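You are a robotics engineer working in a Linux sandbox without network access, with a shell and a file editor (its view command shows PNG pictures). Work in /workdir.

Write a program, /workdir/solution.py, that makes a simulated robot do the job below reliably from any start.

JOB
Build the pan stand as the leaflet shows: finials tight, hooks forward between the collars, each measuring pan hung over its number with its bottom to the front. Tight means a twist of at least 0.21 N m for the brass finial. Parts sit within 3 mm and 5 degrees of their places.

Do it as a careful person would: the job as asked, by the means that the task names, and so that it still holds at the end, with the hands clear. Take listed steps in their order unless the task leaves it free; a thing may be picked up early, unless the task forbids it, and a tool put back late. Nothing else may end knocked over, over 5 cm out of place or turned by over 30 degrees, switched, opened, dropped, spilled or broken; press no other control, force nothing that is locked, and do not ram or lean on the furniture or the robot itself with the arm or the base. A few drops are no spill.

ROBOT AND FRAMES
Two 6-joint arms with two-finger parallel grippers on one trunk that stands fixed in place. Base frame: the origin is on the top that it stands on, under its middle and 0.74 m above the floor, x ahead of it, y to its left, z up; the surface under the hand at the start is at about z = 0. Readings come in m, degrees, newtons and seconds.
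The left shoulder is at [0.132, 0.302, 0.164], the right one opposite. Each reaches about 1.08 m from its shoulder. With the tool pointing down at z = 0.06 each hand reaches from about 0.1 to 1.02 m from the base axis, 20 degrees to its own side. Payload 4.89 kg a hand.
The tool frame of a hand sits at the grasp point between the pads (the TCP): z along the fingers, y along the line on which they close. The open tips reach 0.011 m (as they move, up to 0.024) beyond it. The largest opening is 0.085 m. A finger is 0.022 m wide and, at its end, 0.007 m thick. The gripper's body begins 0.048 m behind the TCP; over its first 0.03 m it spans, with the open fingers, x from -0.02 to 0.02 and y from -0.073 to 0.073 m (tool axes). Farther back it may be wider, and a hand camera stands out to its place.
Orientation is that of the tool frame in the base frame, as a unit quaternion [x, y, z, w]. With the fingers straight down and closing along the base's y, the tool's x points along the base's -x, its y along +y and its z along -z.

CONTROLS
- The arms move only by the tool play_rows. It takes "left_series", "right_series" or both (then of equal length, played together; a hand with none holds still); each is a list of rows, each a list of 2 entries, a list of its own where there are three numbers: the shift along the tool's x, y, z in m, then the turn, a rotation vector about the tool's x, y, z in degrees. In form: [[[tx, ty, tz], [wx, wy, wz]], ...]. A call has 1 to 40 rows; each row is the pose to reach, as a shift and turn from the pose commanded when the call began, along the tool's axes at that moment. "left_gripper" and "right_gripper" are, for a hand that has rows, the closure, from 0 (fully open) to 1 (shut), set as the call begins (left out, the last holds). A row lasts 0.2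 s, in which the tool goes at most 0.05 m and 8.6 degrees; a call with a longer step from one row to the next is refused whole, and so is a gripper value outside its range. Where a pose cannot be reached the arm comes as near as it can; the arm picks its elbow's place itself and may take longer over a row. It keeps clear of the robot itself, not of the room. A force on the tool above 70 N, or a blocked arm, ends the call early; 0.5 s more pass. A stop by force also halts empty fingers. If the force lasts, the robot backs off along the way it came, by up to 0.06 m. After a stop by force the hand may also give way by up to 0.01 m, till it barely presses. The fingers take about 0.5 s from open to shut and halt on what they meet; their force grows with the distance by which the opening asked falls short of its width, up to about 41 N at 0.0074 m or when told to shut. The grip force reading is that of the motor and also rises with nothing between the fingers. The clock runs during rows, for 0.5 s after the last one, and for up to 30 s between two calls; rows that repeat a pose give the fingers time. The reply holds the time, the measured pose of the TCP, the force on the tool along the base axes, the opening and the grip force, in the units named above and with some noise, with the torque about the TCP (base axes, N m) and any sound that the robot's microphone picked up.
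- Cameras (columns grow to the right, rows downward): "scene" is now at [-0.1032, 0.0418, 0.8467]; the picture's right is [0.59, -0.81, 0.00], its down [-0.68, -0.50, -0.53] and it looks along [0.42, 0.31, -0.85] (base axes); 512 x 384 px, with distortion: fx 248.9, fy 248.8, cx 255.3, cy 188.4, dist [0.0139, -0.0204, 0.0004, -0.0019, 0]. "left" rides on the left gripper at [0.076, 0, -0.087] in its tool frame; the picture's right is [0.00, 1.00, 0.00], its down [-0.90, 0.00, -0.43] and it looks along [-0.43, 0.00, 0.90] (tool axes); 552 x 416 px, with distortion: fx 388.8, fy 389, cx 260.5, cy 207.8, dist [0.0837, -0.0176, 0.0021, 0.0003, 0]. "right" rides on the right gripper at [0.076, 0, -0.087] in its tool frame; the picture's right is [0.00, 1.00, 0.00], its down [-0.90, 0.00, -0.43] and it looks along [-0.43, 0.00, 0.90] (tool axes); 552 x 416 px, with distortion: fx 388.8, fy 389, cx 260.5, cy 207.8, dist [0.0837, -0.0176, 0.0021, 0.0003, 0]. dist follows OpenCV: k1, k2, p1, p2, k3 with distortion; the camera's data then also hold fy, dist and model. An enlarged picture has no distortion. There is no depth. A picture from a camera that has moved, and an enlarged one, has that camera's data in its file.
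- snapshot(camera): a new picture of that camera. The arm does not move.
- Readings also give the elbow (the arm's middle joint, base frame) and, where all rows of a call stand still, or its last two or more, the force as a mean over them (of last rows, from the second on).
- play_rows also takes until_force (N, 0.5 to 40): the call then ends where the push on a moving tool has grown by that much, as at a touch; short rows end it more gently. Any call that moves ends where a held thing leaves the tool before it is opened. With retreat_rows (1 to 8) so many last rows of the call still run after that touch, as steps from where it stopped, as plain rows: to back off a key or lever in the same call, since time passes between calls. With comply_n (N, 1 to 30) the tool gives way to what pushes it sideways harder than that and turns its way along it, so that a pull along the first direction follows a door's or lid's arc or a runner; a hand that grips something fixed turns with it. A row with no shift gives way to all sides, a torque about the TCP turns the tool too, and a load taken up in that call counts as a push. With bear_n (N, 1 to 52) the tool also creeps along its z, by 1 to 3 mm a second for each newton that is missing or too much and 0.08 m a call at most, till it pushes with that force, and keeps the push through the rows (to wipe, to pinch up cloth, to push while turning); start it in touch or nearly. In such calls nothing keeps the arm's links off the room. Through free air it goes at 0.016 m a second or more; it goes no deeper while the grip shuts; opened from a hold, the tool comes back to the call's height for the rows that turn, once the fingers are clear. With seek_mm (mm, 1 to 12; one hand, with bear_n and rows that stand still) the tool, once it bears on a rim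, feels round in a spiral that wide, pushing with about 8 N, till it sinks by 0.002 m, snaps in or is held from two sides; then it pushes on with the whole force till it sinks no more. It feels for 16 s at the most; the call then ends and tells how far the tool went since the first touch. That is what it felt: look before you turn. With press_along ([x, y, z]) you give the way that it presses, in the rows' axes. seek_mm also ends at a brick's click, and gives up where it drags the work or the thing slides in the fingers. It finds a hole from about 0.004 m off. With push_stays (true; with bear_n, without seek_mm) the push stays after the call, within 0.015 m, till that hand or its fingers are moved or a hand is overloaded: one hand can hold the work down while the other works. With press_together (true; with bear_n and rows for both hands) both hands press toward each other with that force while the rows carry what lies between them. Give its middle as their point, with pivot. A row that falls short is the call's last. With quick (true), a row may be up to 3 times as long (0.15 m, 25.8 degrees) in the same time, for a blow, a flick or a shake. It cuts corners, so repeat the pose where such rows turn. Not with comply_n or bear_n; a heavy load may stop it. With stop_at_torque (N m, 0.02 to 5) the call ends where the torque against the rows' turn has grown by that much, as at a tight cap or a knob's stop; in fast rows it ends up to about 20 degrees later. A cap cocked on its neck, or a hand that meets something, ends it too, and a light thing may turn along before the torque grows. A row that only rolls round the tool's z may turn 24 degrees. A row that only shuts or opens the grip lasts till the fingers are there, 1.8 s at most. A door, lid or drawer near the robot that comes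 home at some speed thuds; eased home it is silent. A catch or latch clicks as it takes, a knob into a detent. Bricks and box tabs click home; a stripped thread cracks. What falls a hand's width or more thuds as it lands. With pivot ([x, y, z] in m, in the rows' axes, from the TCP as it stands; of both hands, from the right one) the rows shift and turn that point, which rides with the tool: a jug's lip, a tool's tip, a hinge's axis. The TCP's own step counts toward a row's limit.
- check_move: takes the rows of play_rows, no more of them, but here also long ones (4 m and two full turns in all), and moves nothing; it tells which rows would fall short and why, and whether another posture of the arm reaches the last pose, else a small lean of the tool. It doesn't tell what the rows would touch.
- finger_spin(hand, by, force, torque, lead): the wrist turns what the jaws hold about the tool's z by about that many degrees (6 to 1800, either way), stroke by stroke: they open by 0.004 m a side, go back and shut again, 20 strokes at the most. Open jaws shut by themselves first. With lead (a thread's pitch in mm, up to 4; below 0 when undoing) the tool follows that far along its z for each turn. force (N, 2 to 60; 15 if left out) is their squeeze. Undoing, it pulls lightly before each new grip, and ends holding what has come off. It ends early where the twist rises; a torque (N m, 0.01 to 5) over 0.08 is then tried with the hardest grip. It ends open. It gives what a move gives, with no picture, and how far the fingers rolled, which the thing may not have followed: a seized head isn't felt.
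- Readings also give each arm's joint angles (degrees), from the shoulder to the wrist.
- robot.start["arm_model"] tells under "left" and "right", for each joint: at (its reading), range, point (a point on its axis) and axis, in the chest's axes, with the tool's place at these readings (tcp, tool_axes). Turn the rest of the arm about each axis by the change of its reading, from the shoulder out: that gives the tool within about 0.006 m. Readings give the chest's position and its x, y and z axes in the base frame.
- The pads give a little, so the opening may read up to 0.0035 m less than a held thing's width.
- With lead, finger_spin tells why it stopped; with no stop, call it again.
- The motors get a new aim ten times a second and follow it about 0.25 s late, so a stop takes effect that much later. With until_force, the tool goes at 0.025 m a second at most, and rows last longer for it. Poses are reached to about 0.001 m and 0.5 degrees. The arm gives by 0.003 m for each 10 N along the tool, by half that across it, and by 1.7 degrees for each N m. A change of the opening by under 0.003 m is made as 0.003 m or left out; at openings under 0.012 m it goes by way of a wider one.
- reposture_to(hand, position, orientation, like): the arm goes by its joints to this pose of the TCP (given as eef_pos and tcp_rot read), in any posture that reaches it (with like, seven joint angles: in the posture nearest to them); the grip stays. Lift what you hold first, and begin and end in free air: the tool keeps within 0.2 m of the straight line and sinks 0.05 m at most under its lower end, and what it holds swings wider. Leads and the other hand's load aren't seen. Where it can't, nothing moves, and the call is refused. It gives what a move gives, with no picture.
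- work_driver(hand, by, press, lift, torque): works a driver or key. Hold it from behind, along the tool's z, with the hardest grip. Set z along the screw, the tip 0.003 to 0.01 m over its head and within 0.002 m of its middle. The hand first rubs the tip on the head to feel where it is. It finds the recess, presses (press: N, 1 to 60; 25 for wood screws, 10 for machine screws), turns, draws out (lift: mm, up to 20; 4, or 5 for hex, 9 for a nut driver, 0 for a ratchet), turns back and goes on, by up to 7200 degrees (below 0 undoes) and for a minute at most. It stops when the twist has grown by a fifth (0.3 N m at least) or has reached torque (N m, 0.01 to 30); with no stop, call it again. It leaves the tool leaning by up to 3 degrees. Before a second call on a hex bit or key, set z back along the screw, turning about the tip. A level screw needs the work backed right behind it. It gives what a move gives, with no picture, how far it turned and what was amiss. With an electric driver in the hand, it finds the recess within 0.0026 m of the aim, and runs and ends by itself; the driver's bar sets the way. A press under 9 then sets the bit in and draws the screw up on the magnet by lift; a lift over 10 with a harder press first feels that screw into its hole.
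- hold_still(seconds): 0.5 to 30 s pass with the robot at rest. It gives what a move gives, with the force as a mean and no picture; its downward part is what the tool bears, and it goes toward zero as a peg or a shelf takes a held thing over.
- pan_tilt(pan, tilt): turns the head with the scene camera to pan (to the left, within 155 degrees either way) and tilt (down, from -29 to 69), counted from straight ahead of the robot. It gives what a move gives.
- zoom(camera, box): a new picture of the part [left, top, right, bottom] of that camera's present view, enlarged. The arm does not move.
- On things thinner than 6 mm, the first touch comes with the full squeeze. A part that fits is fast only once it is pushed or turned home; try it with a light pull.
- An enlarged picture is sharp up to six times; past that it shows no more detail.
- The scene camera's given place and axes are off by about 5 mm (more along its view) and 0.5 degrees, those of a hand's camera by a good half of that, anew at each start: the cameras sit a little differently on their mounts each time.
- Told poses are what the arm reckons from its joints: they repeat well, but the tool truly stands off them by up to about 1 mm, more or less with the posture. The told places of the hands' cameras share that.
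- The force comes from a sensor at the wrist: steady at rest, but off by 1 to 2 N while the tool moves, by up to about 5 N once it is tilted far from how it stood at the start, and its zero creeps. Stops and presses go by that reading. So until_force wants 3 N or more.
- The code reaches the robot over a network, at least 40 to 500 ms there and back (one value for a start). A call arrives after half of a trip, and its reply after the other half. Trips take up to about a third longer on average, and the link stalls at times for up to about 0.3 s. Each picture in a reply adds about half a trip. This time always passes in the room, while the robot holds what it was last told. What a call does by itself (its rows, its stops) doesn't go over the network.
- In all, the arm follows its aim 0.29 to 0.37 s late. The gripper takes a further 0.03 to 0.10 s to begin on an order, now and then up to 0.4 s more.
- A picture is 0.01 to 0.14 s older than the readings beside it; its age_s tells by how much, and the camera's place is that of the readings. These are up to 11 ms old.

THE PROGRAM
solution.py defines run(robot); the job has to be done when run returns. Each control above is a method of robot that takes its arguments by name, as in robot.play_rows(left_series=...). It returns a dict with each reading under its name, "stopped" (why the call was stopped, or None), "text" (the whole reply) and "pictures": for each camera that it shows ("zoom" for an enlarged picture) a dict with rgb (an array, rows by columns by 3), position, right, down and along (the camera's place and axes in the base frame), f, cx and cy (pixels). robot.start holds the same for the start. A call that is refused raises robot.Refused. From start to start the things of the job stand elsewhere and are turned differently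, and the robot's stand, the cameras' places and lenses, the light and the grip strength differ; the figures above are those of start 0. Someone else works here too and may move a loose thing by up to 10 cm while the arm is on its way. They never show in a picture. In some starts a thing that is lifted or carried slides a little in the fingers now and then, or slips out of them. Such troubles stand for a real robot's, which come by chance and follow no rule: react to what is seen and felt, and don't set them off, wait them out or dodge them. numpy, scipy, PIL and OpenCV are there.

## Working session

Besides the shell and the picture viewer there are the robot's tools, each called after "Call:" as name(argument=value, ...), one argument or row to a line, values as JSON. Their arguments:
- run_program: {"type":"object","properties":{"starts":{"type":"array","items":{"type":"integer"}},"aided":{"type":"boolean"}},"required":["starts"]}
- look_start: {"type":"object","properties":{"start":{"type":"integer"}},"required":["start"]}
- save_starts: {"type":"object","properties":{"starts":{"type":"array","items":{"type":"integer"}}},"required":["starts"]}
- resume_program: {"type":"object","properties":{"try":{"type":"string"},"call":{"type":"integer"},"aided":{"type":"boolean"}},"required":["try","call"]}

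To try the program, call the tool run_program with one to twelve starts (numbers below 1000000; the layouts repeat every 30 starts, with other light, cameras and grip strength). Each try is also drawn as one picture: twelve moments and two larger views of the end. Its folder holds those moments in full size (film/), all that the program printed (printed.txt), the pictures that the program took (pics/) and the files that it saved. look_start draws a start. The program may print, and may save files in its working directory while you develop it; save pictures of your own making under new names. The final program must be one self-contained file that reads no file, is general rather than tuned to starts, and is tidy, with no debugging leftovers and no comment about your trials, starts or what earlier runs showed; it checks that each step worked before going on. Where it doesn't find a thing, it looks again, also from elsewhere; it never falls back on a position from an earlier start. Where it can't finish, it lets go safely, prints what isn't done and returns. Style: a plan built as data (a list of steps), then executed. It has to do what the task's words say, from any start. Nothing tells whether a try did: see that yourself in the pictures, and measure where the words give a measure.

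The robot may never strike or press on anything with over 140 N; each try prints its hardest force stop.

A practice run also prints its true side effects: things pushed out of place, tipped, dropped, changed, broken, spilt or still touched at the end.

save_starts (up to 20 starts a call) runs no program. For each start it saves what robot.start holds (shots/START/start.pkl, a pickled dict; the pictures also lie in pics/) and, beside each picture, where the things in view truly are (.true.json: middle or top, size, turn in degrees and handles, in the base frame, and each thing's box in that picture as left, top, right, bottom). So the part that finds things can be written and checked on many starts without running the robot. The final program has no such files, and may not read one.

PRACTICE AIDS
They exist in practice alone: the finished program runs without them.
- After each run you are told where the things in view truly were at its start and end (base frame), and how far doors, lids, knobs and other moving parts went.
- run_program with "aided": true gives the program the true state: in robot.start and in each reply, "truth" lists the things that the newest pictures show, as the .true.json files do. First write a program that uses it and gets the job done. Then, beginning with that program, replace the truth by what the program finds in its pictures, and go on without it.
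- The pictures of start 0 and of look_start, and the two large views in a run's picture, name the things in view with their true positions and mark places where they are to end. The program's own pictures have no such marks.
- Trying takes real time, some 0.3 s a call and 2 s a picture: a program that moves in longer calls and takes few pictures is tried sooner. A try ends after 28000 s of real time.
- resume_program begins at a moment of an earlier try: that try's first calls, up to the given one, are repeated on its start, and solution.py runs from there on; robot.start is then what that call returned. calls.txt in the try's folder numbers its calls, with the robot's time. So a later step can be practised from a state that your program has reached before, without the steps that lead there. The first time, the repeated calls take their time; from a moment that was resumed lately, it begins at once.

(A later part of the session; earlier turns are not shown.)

```bash
cd /workdir; cat src/20_kinematics* src/30_motion*
```

```text
# ---------------------------------------------------------------- the arms' model

CAMERA = Pose([0.076, 0, -0.087], np.array([[0, 1, 0], [-0.9026, 0, -0.4305], [-0.4305, 0, 0.9026]]).T)
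JOINTS = [0, 1, 3, 4, 5, 6]


class Kinematics:
    """Joint angles to poses and back, and the arm's bulk as a set of balls."""

    def __init__(self, start, name):
        model, chest = start['arm_model'][name], np.array(start['chest position'])
        self.mirror = np.array([1, 1 if name == 'left' else -1, 1])
        self.at = np.array(model['at'])[JOINTS]
        self.limits = np.array(model['range'])[JOINTS]
        self.points = np.array(model['point'])[JOINTS] + chest
        self.axes = unit(np.array(model['axis'])[JOINTS])
        axes = Rotation.from_matrix(np.array(model['tool_axes']).T).as_matrix()
        self.tool = Pose(np.array(model['tcp']) + chest, axes)
        base, shoulder, elbow, wrist, knuckle, flange = self.points
        side = -self.mirror[1] * self.axes[1]
        self.offset = (knuckle - base) @ side
        upper, fore = (v - side * (v @ side) for v in (elbow - shoulder, wrist - elbow))
        self.upper, self.fore = np.linalg.norm(upper), np.linalg.norm(fore)
        self.link = abs((flange - knuckle) @ self.axes[4])
        self.hand = (self.tool.p - knuckle) @ axes[:, 2]
        centre = self.tool.p - self.hand * axes[:, 2]
        links = [(0, balls(base - 0.12 * Z, base + 0.02 * Z, 0.066)),
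                 (1, balls(shoulder - 0.08 * side, shoulder + 0.018 * side, 0.064)),
                 (1, balls(shoulder, shoulder + upper, 0.05)),
                 (2, balls(elbow + 0.01 * side, elbow + 0.14 * side, 0.062)),
                 (2, balls(elbow, wrist, 0.044)),
                 (2, balls(wrist, wrist, 0.066)),
                 (3, balls(wrist - 0.028 * side, wrist + 0.128 * side, 0.047)),
                 (4, balls(knuckle - 0.25 * (centre - knuckle), centre, 0.046)),
                 (4, balls(centre - 0.02 * axes[:, 2], centre + 0.09 * axes[:, 2], 0.045))]
        self.link_of = np.concatenate([np.full(len(b), k) for k, b in links])
        self.arm = np.vstack([b for _, b in links])
        self.palm = np.vstack([balls([0, 0, -0.14], [0, 0, -0.085], 0.04),
                               balls([0, -0.053, -0.066], [0, 0.053, -0.066], 0.022),
                               balls([0.04, 0, -0.13], [0.076, 0, -0.1], 0.014),
                               balls([0.081, -0.008, -0.098], [0.081, 0.008, -0.098], 0.026)])

    def frames(self, q):
        """For rows of joint angles, how each link is turned and shifted from the model's stance."""
        q = np.radians(np.atleast_2d(q) - self.at)
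        R, t, out = np.tile(np.eye(3), (len(q), 1, 1)), np.zeros((len(q), 3)), []
        for k in range(6):
            r = Rotation.from_rotvec(q[:, k, None] * self.axes[k]).as_matrix()
            t = t + np.einsum('nij,nj->ni', R, self.points[k] - r @ self.points[k])
            R = R @ r
            out.append((R, t))
        return out

    def poses(self, q):
        return [Pose(t, R) @ self.tool for R, t in zip(*self.frames(q)[5])]

    def solve(self, pose):
        """The joint angles for a pose with the elbow up, or None."""
        x, y, z = np.outer(self.mirror, self.mirror) * pose.R.T
        centre = self.mirror * (pose.p - self.points[0]) - self.hand * z
        far = np.hypot(*centre[:2])
        if far < self.offset + 0.03:
            return None
        heading = np.arctan2(centre[1], centre[0]) + np.arcsin(self.offset / far)
        out = np.array([np.cos(heading), np.sin(heading), 0])
        left = np.cross(Z, out)
        link = unit(np.cross(z, left))
        wrist = centre - self.link * link
        reach = np.hypot(wrist @ out, wrist[2])
        bend = (reach ** 2 - self.upper ** 2 - self.fore ** 2) / (2 * self.upper * self.fore)
        if abs(bend) > 0.97:
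            return None
        elbow = np.arccos(bend)
        lift = np.arctan2(wrist @ out, wrist[2]) - np.arctan2(self.fore * np.sin(elbow), self.upper + self.fore * bend)
        q = np.degrees([-heading, lift, elbow, lift + elbow + np.arctan2(link[2], link @ out),
                        np.arccos(-z @ left), np.arctan2(-link @ y, -link @ x)])
        inside = np.all(q > self.limits[:, 0] + 4) and np.all(q < self.limits[:, 1] - 4)
        return q if inside and 15 < q[4] < 165 else None

    def bow(self, a, b):
        """By how much the joints have to deviate half way between two stances for the tool to keep to a straight line."""
        first, middle, last = self.poses([a, (a + b) / 2, b])
        q = self.solve(Pose((first.p + last.p) / 2, middle.R))
        return np.zeros(6) if q is None or np.abs(q - (a + b) / 2).max() > 40 else q - (a + b) / 2

    def bulk(self, q, load=None):
        """For rows of joint angles, the centres of the balls of the arm and its load; their radii; their links."""
        hand = self.palm if load is None else np.vstack([self.palm, load])
        model = np.vstack([self.arm, np.c_[self.tool @ hand[:, :3], hand[:, 3]]])
        link_of = np.r_[self.link_of, np.full(len(hand), 5)]
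        at = [np.einsum('nij,mj->nmi', R, model[link_of == k, :3]) + t[:, None] for k, (R, t) in enumerate(self.frames(q))]
        return np.concatenate(at, axis=1), model[:, 3], link_of

    def clearance(self, q, obstacles, load=None):
        """The least room (m, up to 0.05) between the arm, with what it carries, and the obstacles or itself."""
        at, radius, link_of = self.bulk(q, load)
        room, middle = np.full(len(at), 0.05), at.mean(0)
        sweep = np.linalg.norm(at - middle, axis=-1).max(0) + radius + 0.05
        for solid in obstacles:
            near = (link_of > 0) & (solid.distance(middle) < sweep)
            if near.any():
                room = np.minimum(room, (solid.distance(at[:, near]) - radius[near]).min(1))
        for a, b in ((link_of <= 1, link_of >= 3), (link_of == 2, link_of == 5)):
            apart = np.linalg.norm(at[:, a, None] - at[:, None, b], axis=-1) - radius[a, None] - radius[b]
            room = np.minimum(room, apart.min((1, 2)))
        return room


# ---------------------------------------------------------------- moving an arm

FULL_OPENING = 0.0853
ROOM = 0.012
GIVE = np.array([0.00015, 0.00015, 0.0003])


def finger_tip(opening):
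    """How far the finger tips reach beyond the TCP at an opening."""
    return float(np.interp(opening, [0, 0.02, 0.04, 0.06, 0.075, FULL_OPENING],
                           [0.024, 0.0237, 0.022, 0.0186, 0.0147, 0.011]))


def finger_balls(opening):
    y, tip, rods = opening / 2, finger_tip(opening), []
    for s in (-1, 1):
        rods += [balls([x, s * (y + 0.0036), tip - 0.004], [x, s * (y + 0.0036), tip - 0.024], 0.004) for x in (-0.0075, 0, 0.0075)]
        rods += [balls([x, s * (y + 0.007), tip - 0.028], [x, s * (y + 0.007), tip - 0.038], 0.007) for x in (-0.005, 0.005)]
        rods += [balls([0, s * (y + 0.014), tip - 0.042], [0, s * (y + 0.021), -0.05], 0.014)]
    return np.vstack(rods)


def eased(count):
    """Shares of a way, slow at both ends."""
    return (1 - np.cos(np.pi * np.arange(1, count + 1) / count)) / 2


def along(leg, shares):
    """Joint angles at shares of a leg, which is given by its two ends and its bow."""
    a, b, bow = leg
    return a + np.outer(shares, b - a) + np.outer(4 * shares * (1 - shares), bow)


class Hand:
    """One hand: readings, straight moves, and planned moves that keep off the obstacles."""

    def __init__(self, robot, name, home, obstacles):
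        self.robot, self.name, self.home, self.obstacles = robot, name, home, obstacles
        self.kin = Kinematics(robot.start, name)
        self.load = None
        self.read(robot.start)
        self.aim = self.pose

    def read(self, reply):
        own = {key.split('_', 1)[1]: np.array(value) for key, value in reply.items() if key.startswith(self.name + '_')}
        self.pose = Pose(own['eef_pos'], Rotation.from_quat(own['tcp_rot']).as_matrix())
        self.q, self.opening = own['joint angles'][JOINTS], float(own['opening'])
        self.force, self.torque = own['wrist_force'], own['torque']
        return reply

    def solids(self):
        """Some boxes round the arm as it stands."""
        at, radius, _ = self.kin.bulk(self.q, [0, 0, -0.02, 0.07])
        corners = 1000 * np.hstack([at[0] - radius[:, None], at[0] + radius[:, None]])
        return [block(rows[:, :3].min(0), rows[:, 3:].max(0)) for rows in np.array_split(corners, 12)]

    def play(self, poses, opening=None, **options):
        """Plays poses as rows. Returns why it stopped early, or None."""
        if opening is not None:
            options[self.name + '_gripper'] = float(np.clip(1 - opening / FULL_OPENING, 0, 1))
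        for k in range(0, len(poses), 40):
            way = [self.aim] + poses[k:k + 40]
            steps = [self.aim.inv() @ pose for pose in way[1:]]
            rows = [[s.p.tolist(), Rotation.from_matrix(s.R).as_rotvec(degrees=True).tolist()] for s in steps]
            reply = self.read(self.robot.play_rows(**{self.name + '_series': rows}, **options))
            self.aim = way[-1]
            if 'bear_n' in options:
                self.aim = self.pose @ Pose(-GIVE * (self.force @ self.pose.R))
            elif 'out of reach' in reply['text']:
                self.aim = self.pose
            elif reply['stopped']:
                passed = [a.toward(b, s) for a, b in zip(way, way[1:]) for s in np.linspace(0, 1, 9)]
                self.aim = min(passed, key=lambda pose: np.dot(pose.gap(self.pose), [1, 0.001]))
                if self.aim.gap(self.pose)[0] > 0.003:
                    self.aim = self.pose
            if self.load is not None and (self.opening < 0.002 or 'left the tool' in reply['text']):
                self.load = None
                raise Slipped('what was held has slipped out of the fingers')
            if reply['stopped']:
                return reply['stopped']
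        return None

    def line(self, goal, speed=0.1, **options):
        """Moves straight to a pose."""
        far, degrees = self.aim.gap(goal)
        count = int(np.ceil(np.pi / 2 * max(far / (0.2 * speed), degrees / 7, 0.6)))
        return self.play([self.aim.toward(goal, s) for s in eased(count)] + [goal], **options)

    def grip(self, opening):
        """Drives the fingers toward an opening and returns the opening that they reach."""
        self.play([self.aim] * 3, opening=opening)
        return self.opening

    def route(self, goal, opening=None, start=None, load=None):
        """The legs of a way to a pose (from here or a start), or None if no way with room is found.
        A load is kept low and away from the table's edge, on straight legs if that can be done."""
        begin, end = self.q if start is None else self.kin.solve(start), self.kin.solve(goal)
        if begin is None or end is None:
            return None
        bulk = [rows for rows in (finger_balls(self.opening if opening is None else opening), self.load, load) if rows is not None]
        start, obstacles, laden, bulk = start or self.pose, self.obstacles(), len(bulk) > 1, np.vstack(bulk)
        first, last = self.kin.clearance([begin, end], obstacles, bulk)
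        if last < 0.002:
            return None

        places, front = {}, max(start.p[0], goal.p[0])
        fronts = (0, front, front + 0.025, front + 0.06, 0.55) if laden else (0, 0.42, 0.48, 0.55)

        def variants(pose, q):
            out = {tuple(q): pose.p}
            for z, x in itertools.product((pose.p[2], pose.p[2] + 0.025 * laden, pose.p[2] + 0.06, 0.22, 0.3, 0.34), fronts):
                place = np.array([max(x, pose.p[0]), pose.p[1], z])
                if pose.p[2] <= z <= 0.34 and all(np.abs(place - other).max() > 0.01 for other in out.values()):
                    other = self.kin.solve(Pose(place, pose.R))
                    if other is not None:
                        out[tuple(other)] = place
            places.update(out)
            return out

        def cost(way):
            if not laden:
                return np.linalg.norm(np.diff(way, axis=0)[:, :5], axis=1).sum()
            stops = np.array([places[q] for q in way])
            return np.linalg.norm(np.diff(stops, axis=0), axis=1) @ (1 + 5 * (stops[1:, 2] + stops[:-1, 2])) + 5 * stops[:, 0].max()

        @functools.lru_cache(None)
        def leg(a, b, straight):
            a, b = np.array(a), np.array(b)
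            bow = self.kin.bow(a, b) * straight
            count = int(((np.abs(b - a) + 3 * np.abs(bow)) * [1, 1, 1, 0.6, 0.6, 0.5]).max() / 1.5) + 2
            q, need = along((a, b, bow), np.linspace(0, 1, count)), np.full(count, ROOM)
            for edge, room in ((begin, first), (end, last)):
                need = np.minimum(need, room - 0.001 + 0.0006 * np.abs(q - edge).max(1))
            return np.all(self.kin.clearance(q, obstacles, bulk) >= need) and (a, b, bow)

        ways = [(tuple(begin), a, b, tuple(end)) for a, b in itertools.product(variants(start, begin), variants(goal, end))]
        for straight, way in itertools.product((True, False) if laden else [False], sorted(ways, key=cost)):
            if all(leg(way[k], way[k + 1], straight) for k in (0, 2, 1)):
                return [leg(a, b, straight) for a, b in zip(way, way[1:]) if a != b] or [leg(way[0], way[3], False)]
        return None

    def go(self, goal, speed=0.2, opening=None):
        """Moves to a pose by a way that keeps off all that is known."""
        legs = self.route(goal, opening)
        if legs is None:
            raise Trouble('no free way to %s' % goal)
        poses = []
        for leg in legs:
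            stops = self.kin.poses(along(leg, np.linspace(0, 1, 13)))
            far, degrees = 12 * np.max([u.gap(v) for u, v in zip(stops, stops[1:])], axis=0)
            poses += self.kin.poses(along(leg, eased(int(np.ceil(np.pi / 2 * max(far / (0.2 * speed), degrees / 7.5, 1))))))
        stopped = self.play(poses[:-1] + [goal, goal], opening)
        if stopped:
            raise Trouble(stopped)
        for _ in range(3):
            far, degrees = self.pose.gap(goal)
            if far < 0.0012 and degrees < 0.55:
                return
            self.aim = self.pose
            self.line(goal, 0.05)
        if self.pose.gap(goal)[0] > 0.004:
            raise Trouble('the arm fell short of %s' % goal)
```

```bash
cd /workdir; cat src/40_vision* src/50_parts*
```

```text
# ---------------------------------------------------------------- pictures

class View:
    """A picture, its camera's pose, and the solids that stand in the way.

    With a twin, only those edges count that the twin has at the same pixels."""

    def __init__(self, picture, pose=None, screens=()):
        axes = Rotation.from_matrix(np.array([picture[k] for k in ('right', 'down', 'along')]).T).as_matrix()
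        self.pose, self.screens = pose or Pose(picture['position'], axes), list(screens)
        self.f = np.array([picture['f'], picture.get('fy', picture['f'])])
        self.centre = np.array([picture['cx'], picture['cy']])
        self.dist = np.array(picture.get('dist', np.zeros(5)), float)
        self.rgb, self.twin = np.asarray(picture['rgb']), None
        self.size = np.array(self.rgb.shape[1::-1])
        smooth = cv2.GaussianBlur(self.rgb.astype(np.float32), (0, 0), 0.7)
        self.slopes = [cv2.Scharr(smooth, -1, *d, scale=1 / 32) for d in ((1, 0), (0, 1))]
        self.grain = max(float(np.median(np.linalg.norm(self.slopes[0], axis=2))), 0.7)

    def project(self, points, pose=None):
        """Pixels of points; those far outside the picture all land off it."""
        seen = (pose or self.pose).inv() @ points
        xy = seen[..., :2] / np.maximum(seen[..., 2:], 1e-4)
        x, y = np.moveaxis(np.clip(xy, -1.1, 1.1), -1, 0)
        (k1, k2, p1, p2, k3), r2 = self.dist, x * x + y * y
        gain = 1 + r2 * (k1 + r2 * (k2 + r2 * k3))
        bent = np.stack([x * gain + 2 * p1 * x * y + p2 * (r2 + 2 * x * x),
                         y * gain + 2 * p2 * x * y + p1 * (r2 + 2 * y * y)], -1)
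        return bent * self.f + self.centre

    def news(self, old):
        """How clearly (0 to 1) each pixel shows an edge that an older picture from about the same pose lacks."""
        corners = self.pose @ (0.42 * np.array([[x, y, 1] for x in (-0.5, 0.5) for y in (-0.4, 0.4)]))
        warp = cv2.getPerspectiveTransform(*(view.project(corners).astype(np.float32) for view in (old, self)))
        now, then = (np.linalg.norm(np.dstack(view.slopes), axis=2) for view in (self, old))
        then = cv2.warpPerspective(cv2.dilate(then, np.ones((3, 3))), warp, self.size.tolist(), borderValue=255)
        gain = np.maximum(now - 1.3 * then - 2 * self.grain, 0)
        return gain / (gain + 4 * self.grain)

    def bare(self, bodies):
        """A mask of the pixels that are clear of some bodies, each given by points round it."""
        mask = np.ones(self.size[::-1], np.float32)
        for points in bodies:
            pixels = self.project(points)
            if self.inside(pixels).any():
                cv2.fillConvexPoly(mask, cv2.convexHull(pixels.astype(np.int32)), 0)
        return cv2.erode(mask, np.ones((11, 11)))

    def inside(self, pixels, margin=3):
        return np.all((pixels >= margin) & (pixels <= self.size - 1 - margin), axis=-1)

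    def sample(self, image, pixels):
        return cv2.remap(image, pixels.astype(np.float32), None, cv2.INTER_LINEAR, borderMode=cv2.BORDER_REPLICATE)

    def edges(self, shape, pose):
        """The rows of the shape's outline that are in view, their pixels, the normals there,
        and by how many pixels an edge may lie off them and still count as met."""
        eye = pose.inv() @ self.pose.p
        far = max(min(solid.distance(eye) for solid in shape), 0.05)
        rows = outline(shape, eye, 4 * far / self.f[0])
        points = pose @ rows[:, :3]
        pixels = self.project(points)
        along = self.project(points + 1e-4 * rows[:, 3:6] @ pose.R.T) - pixels
        length, scale = np.linalg.norm(along, axis=1), self.f[0] / np.linalg.norm(points - self.pose.p, axis=1)
        keep = self.inside(pixels) & (length > 5e-6 * scale)
        for screen in self.screens:
            keep &= ~screen.hides(points, self.pose.p)
        normals = along[keep, ::-1] * [1, -1] / length[keep, None]
        return rows[keep], pixels[keep], normals, np.maximum(0.00025 * scale[keep], 1)

    def steps(self, pixels, normals, reach):
        """Offsets along the normals at which the picture has a like edge, and how clear each is (0 to 1)."""
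        offsets = np.arange(-np.ceil(reach) - 1, np.ceil(reach) + 1.5)
        at = pixels[:, None] + offsets[:, None] * normals[:, None]
        gx, gy = (self.sample(slope, at) for slope in self.slopes)
        nx, ny = normals[:, 0, None, None], normals[:, 1, None, None]
        across, along = np.linalg.norm(gx * nx + gy * ny, axis=2), np.linalg.norm(gx * ny - gy * nx, axis=2)
        a, b, c = across[:, :-2], across[:, 1:-1], across[:, 2:]
        peak = (b > a) & (b >= c) & self.inside(at[:, 1:-1], 1)
        strength = np.maximum(b - 1.5 * along[:, 1:-1] - self.grain, 0) * peak
        clear = (strength / (strength + 4 * self.grain)).astype(np.float32)
        if self.twin:
            clear = np.minimum(clear, cv2.dilate(self.twin.steps(pixels, normals, reach)[1], np.ones((1, 3))))
        return offsets[1:-1] + peak * (a - c) / np.minimum(2 * (a + c - 2 * b), -1e-6), clear


def agreement(view, shape, pose):
    """For each visible point of a shape's outline, the number of its solid and how well (0 to 1) an edge meets it."""
    rows, pixels, normals, leeway = view.edges(shape, pose)
    if not len(rows):
        return np.zeros((0, 2))
    offsets, clear = view.steps(pixels, normals, 3 * leeway.max())
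    return np.c_[rows[:, 6], (clear * np.exp(-0.25 * (offsets / leeway[:, None]) ** 2)).max(1)]


def support(views, shape, pose):
    """How well (0 to 1) the pictures bear out a shape at a pose; a piece that is amiss counts heavily."""
    piece, met = np.vstack([agreement(view, shape, pose) for view in views]).T
    if len(piece) < 15:
        return 0.0
    count = np.bincount(piece.astype(int))
    share = np.bincount(piece.astype(int), met) / np.maximum(count, 1)
    return float(np.exp(np.average(np.log(share + 0.02), weights=np.sqrt(count))))


def settle(starts, slope, offsets, clear, blurs):
    """Draws several states onto the nearest edges and returns the one that meets most.

    slope says how each outline point moves with the state, offsets and clear what edges lie across it."""
    states, slope, offsets, clear = (np.array(a, np.float32) for a in (starts, slope, offsets, clear))
    products = (slope[:, :, None] * slope[:, None]).reshape(len(slope), -1)
    for k, blur in enumerate(blurs):
        miss = offsets - (states @ slope.T)[..., None]
        weight = clear ** 2 * np.exp(-0.5 * np.minimum((miss / blur) ** 2, 60))
        best = weight.argmax(2)[..., None]
        miss, weight = (np.take_along_axis(a, best, 2)[..., 0] for a in (miss, weight))
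        merit = np.sqrt(weight).sum(1) - 0.002 * len(slope) * (states ** 2).sum(1)
        keep = np.argsort(-merit)[:max(len(states) * 2 // 3, 1) if k else None]
        states, miss, weight = states[keep], miss[keep], weight[keep]
        trust = weight / (blur ** 2 + 4 * miss ** 2)
        normal = (trust @ products).reshape(-1, *states.shape[1:] * 2) + np.eye(states.shape[1], dtype=np.float32)
        states = states + np.linalg.solve(normal, ((trust * miss) @ slope - states)[..., None])[..., 0]
    return states[0]


def fit(views, shape, guess, slack, mount_slack=None, spreads=(1, 0.3, 0, 0), frame=None):
    """The pose near a guess at which a shape's edges lie on those in the pictures.

    slack says how far it may be off (mm, degrees) along and about the base's axes, or those of a frame.
    With mount_slack the cameras' poses get one shared correction too, which is left in the views."""
    pose = frame or Pose(guess.p)
    local = pose.inv() @ guess
    shape = [solid.placed(local) for solid in shape]
    slack = np.r_[slack, np.zeros(6) if mount_slack is None else mount_slack]
    ways, cameras = np.diag(slack)[slack > 0], [view.pose for view in views]
    state, dice = np.zeros(len(ways)), np.random.default_rng(0)
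    for spread in spreads:
        found = []
        for view, camera in zip(views, cameras):
            now = state @ ways
            rows, pixels, normals, leeway = view.edges(shape, pose.nudged(now[:6]))
            if spread:
                rows, pixels, normals, leeway = (a[::1 + len(a) * len(views) // 600] for a in (rows, pixels, normals, leeway))
            if not len(rows):
                continue
            moved = [view.project(pose.nudged(s[:6]) @ rows[:, :3], camera.nudged(s[6:])) for s in now + 0.001 * ways]
            slope = ((moved - pixels) * normals).sum(2).T / 0.001
            reach = np.minimum(4 * leeway + 2 * spread * np.linalg.norm(slope, axis=1), 110)
            offsets, clear = view.steps(pixels, normals, reach.max())
            clearest = np.argsort(-clear * (np.abs(offsets) < reach[:, None]), axis=1)[:, :8]
            offsets, clear = (np.take_along_axis(a, clearest, 1) for a in (offsets, clear))
            found.append((slope / leeway[:, None], (offsets + (slope @ state)[:, None]) / leeway[:, None], clear))
        if not found:
            break
        starts = state + spread * dice.normal(size=(1 + int(160 * spread), len(ways)))
        starts[0] = state
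        state = settle(starts, *(np.vstack(a) for a in zip(*found)),
                       (6, 4, 3, 2, 1.5, 1.2, 1, 1) if spread else (1.5, 1.2, 1, 1, 1))
        for view, camera in zip(views, cameras):
            view.pose = camera.nudged((state @ ways)[6:])
    return pose.nudged((state @ ways)[:6]) @ local


def finger_screens(tool, opening):
    """What the fingers hide from the hand's camera."""
    y, tip = opening * 500, finger_tip(opening) * 1000
    solids = [block([-12, s * (y - 1), tip + 1], [12, s * (y + 9), tip - 45]) for s in (-1, 1)]
    solids += [block([-15, s * (y + 2), tip - 12], [15, s * (y + 15), tip - 70]) for s in (-1, 1)]
    solids += [block([-20, s * (y + 4), tip - 32], [20, s * (y + 35), tip - 70]) for s in (-1, 1)]
    return [solid.placed(tool) for solid in solids]


TURNS = 12


class Scanner:
    """Matches shapes against the edges in pictures, on a grid within reach (along x, y) of a frame's origin."""

    def __init__(self, views, frame, reach, size, cell):
        self.views, self.frame, self.cell, self.levels = views, frame, cell, {}
        self.pad = int(size / cell) + 2
        self.counts = [int(r / cell) for r in np.broadcast_to(reach, 2)]

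    def maps(self, level):
        """For each of TURNS directions, how clearly the pictures show such an edge near each cell of a level."""
        if level not in self.levels:
            fine = [self.cell * np.arange(-n - self.pad, n + self.pad + 0.1, 0.5) for n in self.counts]
            grid = np.stack([*np.meshgrid(*fine, indexing='ij'), np.full([len(a) for a in fine], level)], -1)
            maps = np.zeros((TURNS, *grid[::2, ::2].shape[:2]), np.float32)
            for view in self.views:
                pixels = view.project(self.frame @ grid)
                image = cv2.GaussianBlur(view.sample(view.rgb, pixels).astype(np.float32), (0, 0), 0.8)
                gy, gx = (cv2.Scharr(image, -1, *d, scale=1 / 32) for d in ((1, 0), (0, 1)))
                c, s = (gx * gx - gy * gy).sum(2), 2 * (gx * gy).sum(2)
                size = np.hypot(c, s) + 1e-6
                strength = np.maximum(np.sqrt(size) - view.grain, 0) * view.inside(pixels)
                clear = strength / (strength + 5 * view.grain)
                for k in range(TURNS):
                    cos, sin = float(np.cos(2 * np.pi * k / TURNS)), float(np.sin(2 * np.pi * k / TURNS))
                    like = clear * np.maximum(-(c * cos + s * sin) / size, 0) ** 4
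                    maps[k] = np.maximum(maps[k], cv2.dilate(like, np.ones((3, 3)))[::2, ::2])
            self.levels[level] = maps - 0.7 * cv2.blur(maps.mean(0), (5, 5))
        return self.levels[level]

    def scan(self, shape, yaws, count, lie=Pose()):
        """Merits and poses of the likeliest places for a shape that lies in a given way, seen along the frame's z."""
        rows = outline([solid.placed(lie) for solid in shape], 50 * Z, 1.5 * self.cell)
        rows = rows[np.abs(rows[:, 5]) < 0.8]
        levels, (nx, ny) = np.round(rows[:, 2] / (3 * self.cell)), self.counts
        scores = np.zeros((len(yaws), 2 * nx + 1, 2 * ny + 1), np.float32)
        for level in np.unique(levels):
            part, maps = rows[levels == level], self.maps(3 * self.cell * level)
            for score, yaw in zip(scores, yaws):
                cells = np.round(part[:, :3] @ turn(Z, yaw).T / self.cell).astype(int) + self.pad
                kinds = np.round((np.degrees(np.arctan2(part[:, 4], part[:, 3])) + yaw) / 180 * TURNS).astype(int) % TURNS
                for (i, j, _), k in zip(cells.tolist(), kinds.tolist()):
                    score += maps[k, i:i + 2 * nx + 1, j:j + 2 * ny + 1]
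        found = []
        for _ in range(count):
            k, i, j = np.unravel_index(scores.argmax(), scores.shape)
            found.append((scores[k, i, j] / np.sqrt(len(rows)),
                          self.frame @ flat([(i - nx) * self.cell, (j - ny) * self.cell, 0], yaws[k]) @ lie))
            scores[np.abs(wrap(np.array(yaws) - yaws[k])) < 20, max(i - 4, 0):i + 5, max(j - 4, 0):j + 5] = -np.inf
        return found


# ---------------------------------------------------------------- the parts (shapes in mm, places in m)

def square(x, y, half, low, high):
    return block([x - half, y - half, low], [x + half, y + half, high])


def circle(centre, radius, axis=Z):
    return rod(centre, centre, radius, axis)


def mat(a, b):
    return [block([-a, -b, 12], [a, b, 12]), block([-a - 3, -b - 3, 0], [a + 3, b + 3, 11.9], drawn=False)]


def pan(radius, depth):
    """Origin in the middle of the bottom's outside, z out of it, x along the handle."""
    ring, face = radius + HANDLE, 3 - depth
    return [circle([0, 0, 0], radius - 0.7), rod([0, 0, -depth], [0, 0, -0.8], radius),
            block([radius - 1, -5.5, -depth + 0.1], [ring - 8, 5.5, face - 0.1]),
            rod([ring, 0, -depth], [ring, 0, face], 10.7), circle([ring, 0, face], 6.7), circle([ring, 0, -depth], 6.7)]


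HANDLE = 51.9
SOCKETS = (-160, 160)
FLOOR = 0.0213
SEATS = (-108, -36, 36, 108)
WIRE = np.array([[10.5, 0, -14.7], [10.5, 0, -41.7], [21, 0, -49.6], [36.1, 0, -37.6]])
PANS = {'25 ml pan': (19.5, 24.1), '40 ml pan': (22.4, 28.7), '60 ml pan': (25.4, 32.8), '80 ml pan': (28.6, 34.5)}

FOOT_MARKS = [block([34, -145, 22.2], [54.2, 145, 22.2])] + \
             [s for y in SOCKETS for s in (square(0, y, 14.1, 22, 47), square(0, y, 9.6, 47, 47))]
FOOT = [block([-59.7, -184.5, 0], [59.7, 184.5, 21.5])] + FOOT_MARKS
POST = [square(0, 0, 8, 0, 200), rod([0, 0, 199], [0, 0, 220.4], 3.95), circle([0, 0, 222], 3)]
BAR = [block([-6.85, -171.8, -6.85], [6.85, 171.8, 6.85])] + \
      [block([-8.75, y + d - 1.7, -8.75], [8.75, y + d + 1.7, 8.75]) for y in SEATS for d in (-10.5, 10.5)]
HOLES = [circle([0, y, z], 4.9) for y in SOCKETS for z in (-7, 7)] + [block([-7, -172, -7], [7, 172, 7], drawn=False)]
FINIAL = [rod([0, 0, 4.3], [0, 0, 14.6], 13.1), ball([0, 0, 23.7], 7.7), rod([0, 0, 0], [0, 0, 4.5], 7.5), circle([0, 0, 0], 4),
          rod([0, 0, 14], [0, 0, 19], 5, drawn=False)]
HOOK = [block([-9.4, -6.85, -2], [9.4, 6.85, 0]), block([7.4, -6.8, -22.3], [10, 6.8, -0.5]),
        block([-10, -6.8, -14.4], [-7.4, 6.8, -0.5])] + [rod(a, b, 1.1) for a, b in zip(WIRE, WIRE[1:])]
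HOOK_BOARD = mat(135, 115) + [block([-7, -108, 59], [7, 108, 73])] + [square(-100, y, 14, 12, 36) for y in (-50, 50)]
PAN_BOARD = mat(165, 110)
RAIL_BOARD = mat(30, 185) + [block([-25, y - 5, 12], [25, y + 5, 18]) for y in (-72, 72)]


class Part:
    """A thing on the table: its shape, how it is told from others, how it can lie, and where it is.

    levels, yaws and cell set the grid on which it is sought as it lies at first, slack how far a fit may move it.
    likes are the turns that leave it as it is. pinches are pairs of points (mm) that the pads can press.
    lies are the ways to set it down, the most useful first, each with the lean from which it settles into it."""

    def __init__(self, name, shape, telling=None, enough=0.4, levels=(0,), yaws=range(-40, 41, 2), cell=0.004,
                 slack=(8, 8, 1, 0.3, 0.3, 3), likes=(np.eye(3),), pinches=(), lies=()):
        self.name, self.shape, self.telling, self.enough = name, shape, telling, enough
        self.levels, self.yaws, self.cell, self.slack = levels, list(yaws), cell, slack
        self.likes, self.pinches, self.lies = np.array(likes), np.array(pinches) / 1000, list(lies)
        self.skin = np.vstack([solid.edges(np.array([50, 0.3, 0]), 0.004) for solid in shape])[:, :3]
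        self.top, self.middle = self.skin[:, 2].max(), (self.skin.min(0) + self.skin.max(0)) / 2
        self.size = np.linalg.norm(self.skin - self.middle, axis=1).max()
        self.base = self.local = self.origin = None
        self.rivals, self.likely = [], []

    @property
    def pose(self):
        return self.base.pose @ self.local if self.base else self.local

    @pose.setter
    def pose(self, pose):
        self.local = self.base.pose.inv() @ pose if self.base else pose

    def rest(self, base, local):
        """Lets the part ride on another one (or on none) at a pose in that one's frame."""
        self.base, self.local = base, local

    def lose(self):
        self.rest(None, None)

    def solids(self, pose=None):
        return [solid.placed(pose or self.pose) for solid in self.shape if solid.half.min() > 0]

    def score(self, views, pose):
        whole = support(views, self.shape, pose)
        return whole if self.telling is None else min(whole, support(views, self.telling, pose))

    def sights(self):
        """Directions from which the part looks different, some 14 degrees apart."""
        z, a = np.linspace(1, -1, 1500), 2.4 * np.arange(1500)
        kept = np.zeros((0, 3))
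        for way in np.c_[np.sqrt(1 - z * z) * np.cos(a), np.sqrt(1 - z * z) * np.sin(a), z]:
            if not np.any(self.likes @ way @ kept.T > 0.97):
                kept = np.vstack([kept, way])
        return kept


def across(middle, way, width):
    return [np.add(middle, side * width / 2 * np.asarray(way)) for side in (-1, 1)]


def kit():
    """All the things of the job, by name."""
    quarters, outward = range(0, 360, 90), turn(Y, 90)
    parts = [Part('foot', FOOT, slack=(8, 8, 0, 0, 0, 3)), Part('hook board', HOOK_BOARD, enough=0.35),
             Part('pan board', PAN_BOARD, enough=0.6), Part('rail board', RAIL_BOARD)]
    parts += [Part('rail', BAR, enough=0.3, levels=(0.009, 0.027), yaws=np.arange(-90, 90, 1.5), cell=0.002,
                   slack=(8, 8, 8, 3, 3, 3), likes=[turn(Y, a) @ turn(X, b) for a in quarters for b in (0, 180)],
                   pinches=[across([0, y, 0], way, 14) for y in (0, -65, 65) for way in (X, Z)], lies=[(np.eye(3), 10)])]
    parts += [Part('post %d' % k, POST, enough=0.35, levels=(0.012,), yaws=range(-45, 45, 6), cell=0.001,
                   slack=(2, 2, 0, 1.5, 1.5, 3), likes=[turn(Z, a) for a in quarters],
                   pinches=[across([0, 0, z], way, 16) for z in (104, 135, 75) for way in (Y, X)],
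                   lies=[(outward.T, 10)]) for k in (1, 2)]
    parts += [Part('finial %d' % k, FINIAL, enough=0.42, levels=(0.012, 0), yaws=[0], cell=0.002,
                   slack=(5, 5, 0, 0, 0, 0), likes=[turn(Z, a) for a in range(0, 360, 3)],
                   pinches=[across([0, 0, 11], turn(Z, a) @ Y, 27.5) for a in (0, 30, -30, 60, -60, 90)]
                   + [across([0, 0, 15.7], Z, 31.4), across([0, 0, 26], Y, 15.4)],
                   lies=[(np.eye(3), 14), (turn(Y, 120) @ turn(Z, 180), 30)]) for k in (1, 2)]
    parts += [Part('hook %d' % k, HOOK, enough=0.25, levels=(0.075,), yaws=range(-20, 21, 4), cell=0.001,
                   slack=(2, 4, 0, 0.3, 1, 2),
                   pinches=[across([0, 0, -6], X, 20), across([0, 0, -7], Y, 14), [[-10, 0, -14.4], [10, 0, 0]]]
                   + [[[x, 0, 0], [22, 0, -51]] for x in (-10, 10)],
                   lies=[(outward @ turn(Z, a), 55) for a in (90, -90)]) for k in (1, 2, 3, 4)]
    pans = [Part(name, pan(radius, depth), pan(radius, depth)[:2], 0.38, (depth / 1000 + 0.012, depth / 1000),
                 range(0, 360, 4), 0.002, (5, 5, 0, 0, 0, 4),
                 pinches=[across([0, 0, -0.4 * depth], turn(Z, a) @ Y, 2 * radius) for a in range(0, 180, 20)]
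                 + [across([0, 0, -depth / 2], Z, depth), across([radius + 20, 0, 1.5 - depth], Y, 11)],
                 lies=[(turn(Z, 180), 40)] + [(outward @ turn(Z, a), 15) for a in (80, -80, 115, -115)] + [(turn(Z, 90) @ turn(X, 180), 30)])
            for name, (radius, depth) in PANS.items()]
    for part in pans:
        part.rivals = [other for other in pans if other is not part]
    return {part.name: part for part in parts + pans}
```

```bash
cd /workdir; cat src/60_bench* src/65_finding*
```

```text
# ---------------------------------------------------------------- knowing where things are

def camera_over(point, distance, lean=0.0, side=0.0, roll=0.0):
    """The tool pose whose camera looks at a point from above, leaning toward a side (degrees from +x)."""
    camera = Pose(point + distance * Z, turn(Z, roll) @ np.array([Y, X, -Z]).T)
    return camera.turned(turn(Z, side) @ Y, lean, point) @ CAMERA.inv()


class Bench:
    """The hand, its camera, and all that is known about the things on the table."""

    def __init__(self, robot):
        self.robot, self.parts = robot, kit()
        self.foot, self.rail = self.parts['foot'], self.parts['rail']
        self.hooks = [part for part in self.parts.values() if part.shape is HOOK]
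        self.fixtures = [block([-900, -2000, -900], [900, 2000, 0]), block([-160, -40, 0], [0, 40, 900]),
                         block([-900, 0, 720], [100, 2000, 800])]
        self.wall = self.held = self.grip = None
        self.overviews, self.before, self.blocked, self.idle = [], [], [], []
        self.hand = Hand(robot, 'left', Pose([0.48, 0.9, 0.33], down(45)), self.obstacles)
        self.other = Hand(robot, 'right', Pose([0.48, -0.45, 0.33], down(0)), self.obstacles)
        self.lens = View(robot.start['pictures']['left'])
        self.mount = self.hand.pose.inv() @ self.lens.pose

    def obstacles(self, but=()):
        placed = [part for part in self.parts.values() if part.pose is not None and part not in (self.held, *but)]
        return self.fixtures + self.idle + [solid for part in placed for solid in part.solids()]

    def room(self, tool, opening, but=()):
        """The room round the arm at a pose. The fingers may come closer than the rest."""
        q = self.hand.kin.solve(tool)
        if q is None or any(np.dot(tool.gap(other), [1, 0.0003]) < near for other, near in self.blocked):
            return -1.0
        obstacles, fingers = self.obstacles(but), finger_balls(opening)
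        centres = tool @ fingers[:, :3]
        gap = min((solid.distance(centres) - fingers[:, 3]).min() for solid in obstacles)
        return float(min(self.hand.kin.clearance(q, obstacles)[0], 0.008 + 2.5 * gap))

    def look(self, at=None):
        """A picture from the hand's camera, enlarged round some points if they are given."""
        tool = self.hand.pose
        if at is None:
            picture = self.robot.snapshot(camera='left')['pictures']['left']
        else:
            pixels = self.lens.project(at, tool @ self.mount)
            low, high = pixels.min(0), pixels.max(0)
            half = self.lens.size / 2 * np.clip(((high - low + 24) / self.lens.size).max(), 0.25, 0.98)
            middle = np.clip((low + high) / 2, half, self.lens.size - half)
            picture = self.robot.zoom(camera='left', box=np.r_[middle - half, middle + half].round().tolist())['pictures']['zoom']
        view = View(picture, tool @ self.mount, finger_screens(tool, self.hand.opening))
        view.tool = tool
        return view

    def look_from(self, tools, at=None):
        """A picture from the first of some tool poses that the arm can get to, or None."""
        for tool in tools:
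            if self.room(tool, self.hand.opening) > ROOM and self.hand.route(tool):
                self.hand.go(tool)
                return self.look(at)
        return None

    def look_at(self, point, distance, roll=0.0):
        """A picture of a place, from as nearly above as the arm can get, or None."""
        leans = [(0, 0)] + list(itertools.product((15, 28, 42), (0, -45, -90, 45, 90, 180)))
        return self.look_from(camera_over(np.array(point, float), share * distance, *lean, roll + more)
                              for more in (0, 60, -60) for lean in leans for share in (1, 0.82))

    def refit(self, part, views, slack=None, pivot=(0, 0, 0)):
        """Brings a part's pose up to date if the pictures show it about there."""
        pose = fit(views, part.shape, part.pose, slack or part.slack, frame=Pose(part.pose @ pivot))
        if part.score(views, pose) < part.enough or self.outdone(part, views, pose):
            return False
        part.pose = pose
        return True

    def floor(self, points):
        """The height of the board or the table under points."""
        boards = [part.solids()[0] for name, part in self.parts.items() if 'board' in name and part.pose is not None]
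        return 0.012 * np.any([board.distance(points * [1, 1, 0] + 0.006 * Z) < 0 for board in boards], axis=0)

    def outdone(self, part, views, pose):
        """Whether the same kind of part in another size fits a place better."""
        for other in part.rivals:
            guess = pose.shifted((other.levels[0] - part.levels[0]) * max(pose.R[2, 2], 0) * Z)
            if other.score(views, fit(views, other.shape, guess, part.slack, spreads=(0.4, 0, 0))) > part.score(views, pose):
                return True
        return False

    def spot(self, part, views, centre, reach):
        """Searches pictures for a part within reach of a place."""
        twins = [other.pose.p for other in self.parts.values()
                 if other.shape is part.shape and other is not part and other.pose is not None]
        size = part.size + np.hypot(*part.middle[:2])
        scanners = [Scanner(views, Pose([*centre[:2], z]), reach, size, part.cell) for z in part.levels]
        guesses = [guess for scanner in scanners for _, guess in scanner.scan(part.shape, part.yaws, 4)]
        poses = [fit(views, part.shape, guess, part.slack, spreads=(0.4, 0, 0)) for guess in guesses]
        poses = [pose for pose in poses if all(np.linalg.norm(pose.p - twin) > 0.012 for twin in twins)
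                 and (len(part.levels) == 1 or abs(pose.p[2] - min(part.levels) - self.floor(pose.p)) < 0.008)]
        scores = np.array([part.score(views, pose) for pose in poses])
        for k in np.argsort(-scores):
            if scores[k] >= part.enough and not self.outdone(part, views, poses[k]):
                part.pose = poses[k]
                return True
        return False

    def search(self, part, centre=None, reach=0.15):
        """Looks for a part round a place (its last one if none is given), from one side after another."""
        centre = np.array([*(part.pose.p if centre is None else centre)[:2], part.levels[0] + part.top])
        distance = 0.42 - centre[2] if part.cell > 0.001 else 0.2
        for offset in ((0.04, 0, 0), (0.12, 0, 0), (0.02, 0.11, 0), (0.02, -0.11, 0), (-0.06, 0, 0)):
            view = self.look_at(centre + np.array(offset) * distance / 0.4, distance)
            if view and self.spot(part, [view], centre, reach):
                return view
        raise Trouble('the %s is not to be seen' % part.name)

    def park_right_arm(self):
        if self.other.line(self.other.home, 0.16):
            raise Trouble('the right arm is still in the way')
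        self.idle = self.other.solids()

    def change_hands(self):
        """Parks the hand at work and lets the other one take over."""
        self.hand.go(self.hand.home, opening=FULL_OPENING)
        self.hand, self.other, self.idle = self.other, self.hand, self.hand.solids()

    def find_wall(self):
        """The wall behind the robot meets the table in a dark line."""
        xs, ys = np.arange(-0.42, -0.16, 0.002), np.arange(-0.55, -0.1, 0.005)
        grid = np.stack([*np.meshgrid(xs, ys, indexing='ij'), np.zeros((len(xs), len(ys)))], -1)
        for pan in (-110, -125, -95):
            self.robot.pan_tilt(pan=pan, tilt=69)
            view = View(self.robot.snapshot(camera='scene')['pictures']['scene'])
            shade = np.median(view.sample(view.rgb, view.project(grid)).mean(2), axis=1)
            dip = 1 - shade[7:-7] / np.minimum(shade[:-14], shade[14:])
            if dip.max() > 0.1:
                self.wall = xs[7 + dip.argmax()] + 0.004
                self.fixtures.append(block([-900, -2000, 0], [self.wall * 1000, 2000, 2000]))
                self.robot.pan_tilt(pan=32, tilt=52)
                return
        raise Trouble('the wall behind the arm is not to be seen')

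    def survey(self):
        """Finds the boards and the foot, and on the boards the parts."""
        parts, x = self.parts, self.wall + 0.63
        views = [view for view in (self.look_at([x, y, 0], 0.42) for y in (0.4, 0.14)) if view]
        self.find(parts['hook board'], views, [x, 0.12], 0.2)
        board = parts['hook board']
        for k, y in enumerate((0.05, -0.05), 1):
            parts['post %d' % k].rest(board, Pose([-0.1, y, 0.012]))
        for k, y in enumerate((-0.072, -0.024, 0.024, 0.072), 1):
            parts['hook %d' % k].rest(board, Pose([0, y, 0.075]))
        for k, y in enumerate((-0.05, 0.05), 1):
            self.find(parts['finial %d' % k], views, board.pose @ [0.095, y, 0], 0.05)
        views += [view for view in (self.look_at(p, 0.42) for p in ([x + 0.1, 0.5, 0], [x, 0.8, 0])) if view]
        self.find(self.foot, views, [x - 0.08, 0.47], (0.16, 0.22))
        self.find(self.rail, views, [x + 0.08, 0.5], (0.15, 0.22))
        self.find(parts['rail board'], views, [x + 0.08, self.foot.pose.p[1]], (0.1, 0.12))
        self.find(parts['pan board'], views, [x, 0.82], 0.2)
        board = parts['pan board'].pose
        edge = [board.p[0] - 0.205, 0.54, 0]
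        self.fixtures += [block([-120, 0, 0], [0, 1000, 300]).placed(Pose(edge, turn(Y, -25))),
                          block([-600, 0, 0], [-125, 1000, 272]).placed(Pose(edge))]
        for name in PANS:
            self.spot(parts[name], views, board.p, (0.22, 0.18))
        self.overviews = views

    def find(self, part, views, centre, reach):
        if not self.spot(part, views, centre, reach):
            self.search(part, centre, np.add(reach, 0.08))

    def calibrate(self):
        """Learns how the camera really sits on the hand, from pictures of a socket with the hand rolled."""
        for y in (-0.16, 0.16, -0.16):
            place = self.foot.pose @ [0.05, 0.62 * y, 0]
            place[0] = max(place[0], self.wall + 0.6)
            stances = [(0.25, -10), (0.25, 110), (0.15, 140), (0.15, 30), (0.15, -80), (0.25, -130)]
            views = [self.look_from(Pose(place + (z + up) * Z + out * X, down(yaw)) for up in (0, 0.05) for out in (0, 0.05))
                     for z, yaw in stances]
            views = [view for view in views if view]
            if len(views) < 4:
                continue
            every, pose = views + self.overviews, self.foot.pose
            pose = fit(every, FOOT, pose.levelled(), [5, 5, 0, 0, 0, 1], [3, 3, 6, 0.4, 0.4, 0.4], (1, 0.5, 0.2))
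            pose = fit(every, FOOT_MARKS, pose, [3, 3, 0, 0, 0, 1], [3, 3, 3, 0.4, 0.4, 0.4], (0.1, 0, 0))
            if min(support([view], FOOT_MARKS, pose) for view in views) > 0.4:
                self.mount, self.foot.pose = views[0].tool.inv() @ views[0].pose, pose
                for name, part in self.parts.items():
                    if 'board' in name:
                        part.pose = part.pose.levelled()
                        self.refit(part, self.overviews, self.foot.slack)
                    elif part.base is None and part.pose is not None and part is not self.foot:
                        self.refit(part, self.overviews)
                return
            self.overviews = [self.search(self.foot)]
        raise Trouble('the pictures of the foot do not agree')


# ---------------------------------------------------------------- finding what has fallen or been moved

def tumble(part, views, point):
    """Poses, any way up and near a point, at which a part's edges lie on those in some pictures."""
    cell, poses = 0.001 if part.size < 0.04 else 0.002, []
    yaws, sights = np.arange(0, 360, np.degrees(3.4 * cell / part.size)), part.sights()
    for view in views[:2]:
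        frame = Pose(point, onto(Z, view.pose.p - point))
        scanner = Scanner([view], frame, 0.018 + 0.25 * part.size, part.size, cell)
        found = [scanner.scan(part.shape, yaws, 1, Pose(R=onto(way, Z)) @ Pose(-part.middle))[0] for way in sights]
        guesses = []
        for _, guess in sorted(found, key=lambda pair: -pair[0]):
            if len(guesses) < 14 and all(guess.gap(other)[1] > 20 for other in guesses):
                guesses.append(guess)
        poses += [fit(views, part.shape, guess, (2, 2, 9, 7, 7, 0.12 / part.size), spreads=(1, 0.3, 0),
                      frame=Pose(guess @ part.middle, frame.R)) for guess in guesses]
    poses.sort(key=lambda pose: -part.score(views, pose))
    return [fit(views, part.shape, pose, (2, 2, 2, 4, 4, 4), spreads=(0.6, 0.3, 0, 0), frame=Pose(pose @ part.middle))
            for pose in poses[:7]]


class Finder(Bench):

    def loose(self, but=None):
        """The parts of the stand, bar the foot, whose places are known."""
        return [part for part in self.parts.values() if part.lies and part.pose is not None and part is not but]

    def look_round(self):
        """Takes pictures of the whole table, to tell later what has changed on it."""
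        first, last = (self.parts[name].pose.p[1] for name in ('hook board', 'pan board'))
        points = np.linspace([self.wall + 0.63, last, 0], [self.wall + 0.63, first - 0.1, 0], 6)
        self.hand.grip(FULL_OPENING)
        views = [self.look_from(camera_over(point, distance, lean) for lean in (9 + 11 * (k % 2), 28, 0) for distance in (0.42, 0.37))
                 for k, point in enumerate(points)]
        self.before = [view for view in views if view]

    def changes(self, part):
        """Takes those pictures anew; returns them and the places where something of a part's size has turned up,
        each with whether that is plain to see."""
        xs, ys = np.arange(0.12, self.wall + 0.82, 0.003), np.arange(-0.3, 1.15, 0.003)
        grid = np.stack([*np.meshgrid(xs, ys, indexing='ij'), np.full((len(xs), len(ys)), 0.02)], -1)
        bodies = [other.pose @ other.skin for other in self.loose(part)]
        news, seen, views = np.zeros(grid.shape[:2]), np.zeros(grid.shape[:2]), []
        self.hand.grip(FULL_OPENING)
        for old in self.before:
            view = self.look_from([old.tool])
            if view:
                fingers = [screen.edges(view.pose.p, 0.02)[:, :3] for screen in view.screens]
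                pixels, bare = view.project(grid), view.bare(bodies + fingers)
                news += view.inside(pixels) * view.sample(cv2.blur(view.news(old) * bare, (3, 3)), pixels)
                seen += view.inside(pixels) * view.sample(bare, pixels)
                views.append(view)
        news, places = news / (seen + 0.5), []
        for _ in range(4):
            place = grid[np.unravel_index(cv2.GaussianBlur(news, (0, 0), min(part.size, 0.06) / 0.006).argmax(), news.shape)]
            for _ in range(6):
                near = np.linalg.norm(grid - place, axis=2) < 1.15 * part.size + 0.005
                place = np.average(grid[near], 0, news[near] + 1e-9)
            print('   change', place, round(news[near].sum(), 1))
            if news[near].sum() > 5:
                places.append((place, news[near].sum() > 18))
            news[near] = 0
        return views, places

    def study(self, part, point):
        """The score and the pose of a part near a point, any way up or in a likely pose, from pictures from three sides."""
        near, views = max(0.19, 2.3 * part.size), []
        screens = [solid for other in self.loose(part) for solid in other.solids()] + self.parts['hook board'].solids()[1:2]
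        leans = [(0, 0)] + list(itertools.product((30, 15, 45), (-70, 70, 0, -35, 35, -120, 120)))
        tools = [camera_over(point, distance, *lean, roll) for distance in sorted({near, max(near, 0.3), 0.41})
                 for lean in leans for roll in (0, 60, -60)]
        tools.sort(key=lambda tool: any(screen.hides(point[None], tool @ CAMERA.p)[0] for screen in screens))
        self.hand.grip(FULL_OPENING)
        for _ in range(3):
            view = self.look_from((tool for tool in tools if all(angle(tool @ CAMERA.p - point, view.pose.p - point) > 24 for view in views)),
                                  point + 0.4 * near * np.array([X, Y, -X, -Y]))
            if view:
                view.screens += screens
                views.append(view)

        def merit(pose, likely):
            gap = min(solid.distance(pose @ part.skin).min() for solid in self.obstacles([part]))
            taken = any(np.linalg.norm(pose @ part.middle - other.pose @ other.middle) < 0.012 for other in self.loose(part))
            odd = 0.15 * (gap > 0.005) + 0.3 * (gap < -0.004)
            return part.score(views, pose) + (0.05 if likely else -odd) - taken, pose

        if len(views) < 2:
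            return 0, None
        seeds = [pose for pose in part.likely if np.linalg.norm(pose @ part.middle - point) < 0.05]
        fits = [merit(fit(views, part.shape, pose, (4, 6, 3, 4, 6, 4), frame=Pose(pose @ part.middle)), True) for pose in seeds]
        return max(fits + [merit(pose, False) for pose in tumble(part, views, point)], key=lambda pair: pair[0])

    def accept(self, part, pose):
        """Notes a pose, with the part's x upward or else forward if it is alike all round, and trued if it lies flat."""
        middle, R = pose @ part.middle, max(pose.R @ part.likes, key=lambda R: R[:, 0] @ [0.2, 0, 1])
        if part.size < 0.1 and angle(R[:, 2], Z) < 4:
            R = onto(R[:, 2], Z) @ R
        part.rest(None, Pose(middle - R @ part.middle, R))

    def locate(self, part, hint=None):
        """Finds a part again: near a hinted pose, where the table has changed, where it was or was to go, or round about."""
        def places():
            if hint is not None:
                part.likely.insert(0, hint)
                yield hint @ part.middle, True
            views[:], changed = self.changes(part)
            yield from changed
            yield from ((pose @ part.middle, False) for pose in part.likely if pose is not hint)
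            if part.origin is not None and part.cell > 0.001 and self.spot(part, views, part.origin.p, 0.16):
                yield part.pose @ part.middle, False

        best, views = (0, None), []
        part.lose()
        for place, plain in places():
            part.lose()
            score, pose = self.study(part, place)
            if score > max(best[0], 0.33 if plain else 0.43):
                best = score, pose
            if best[0] > 0.43:
                break
        if best[1] is None:
            raise Trouble('the %s is not to be found' % part.name)
        self.accept(part, best[1])
        self.before = views or self.before
```

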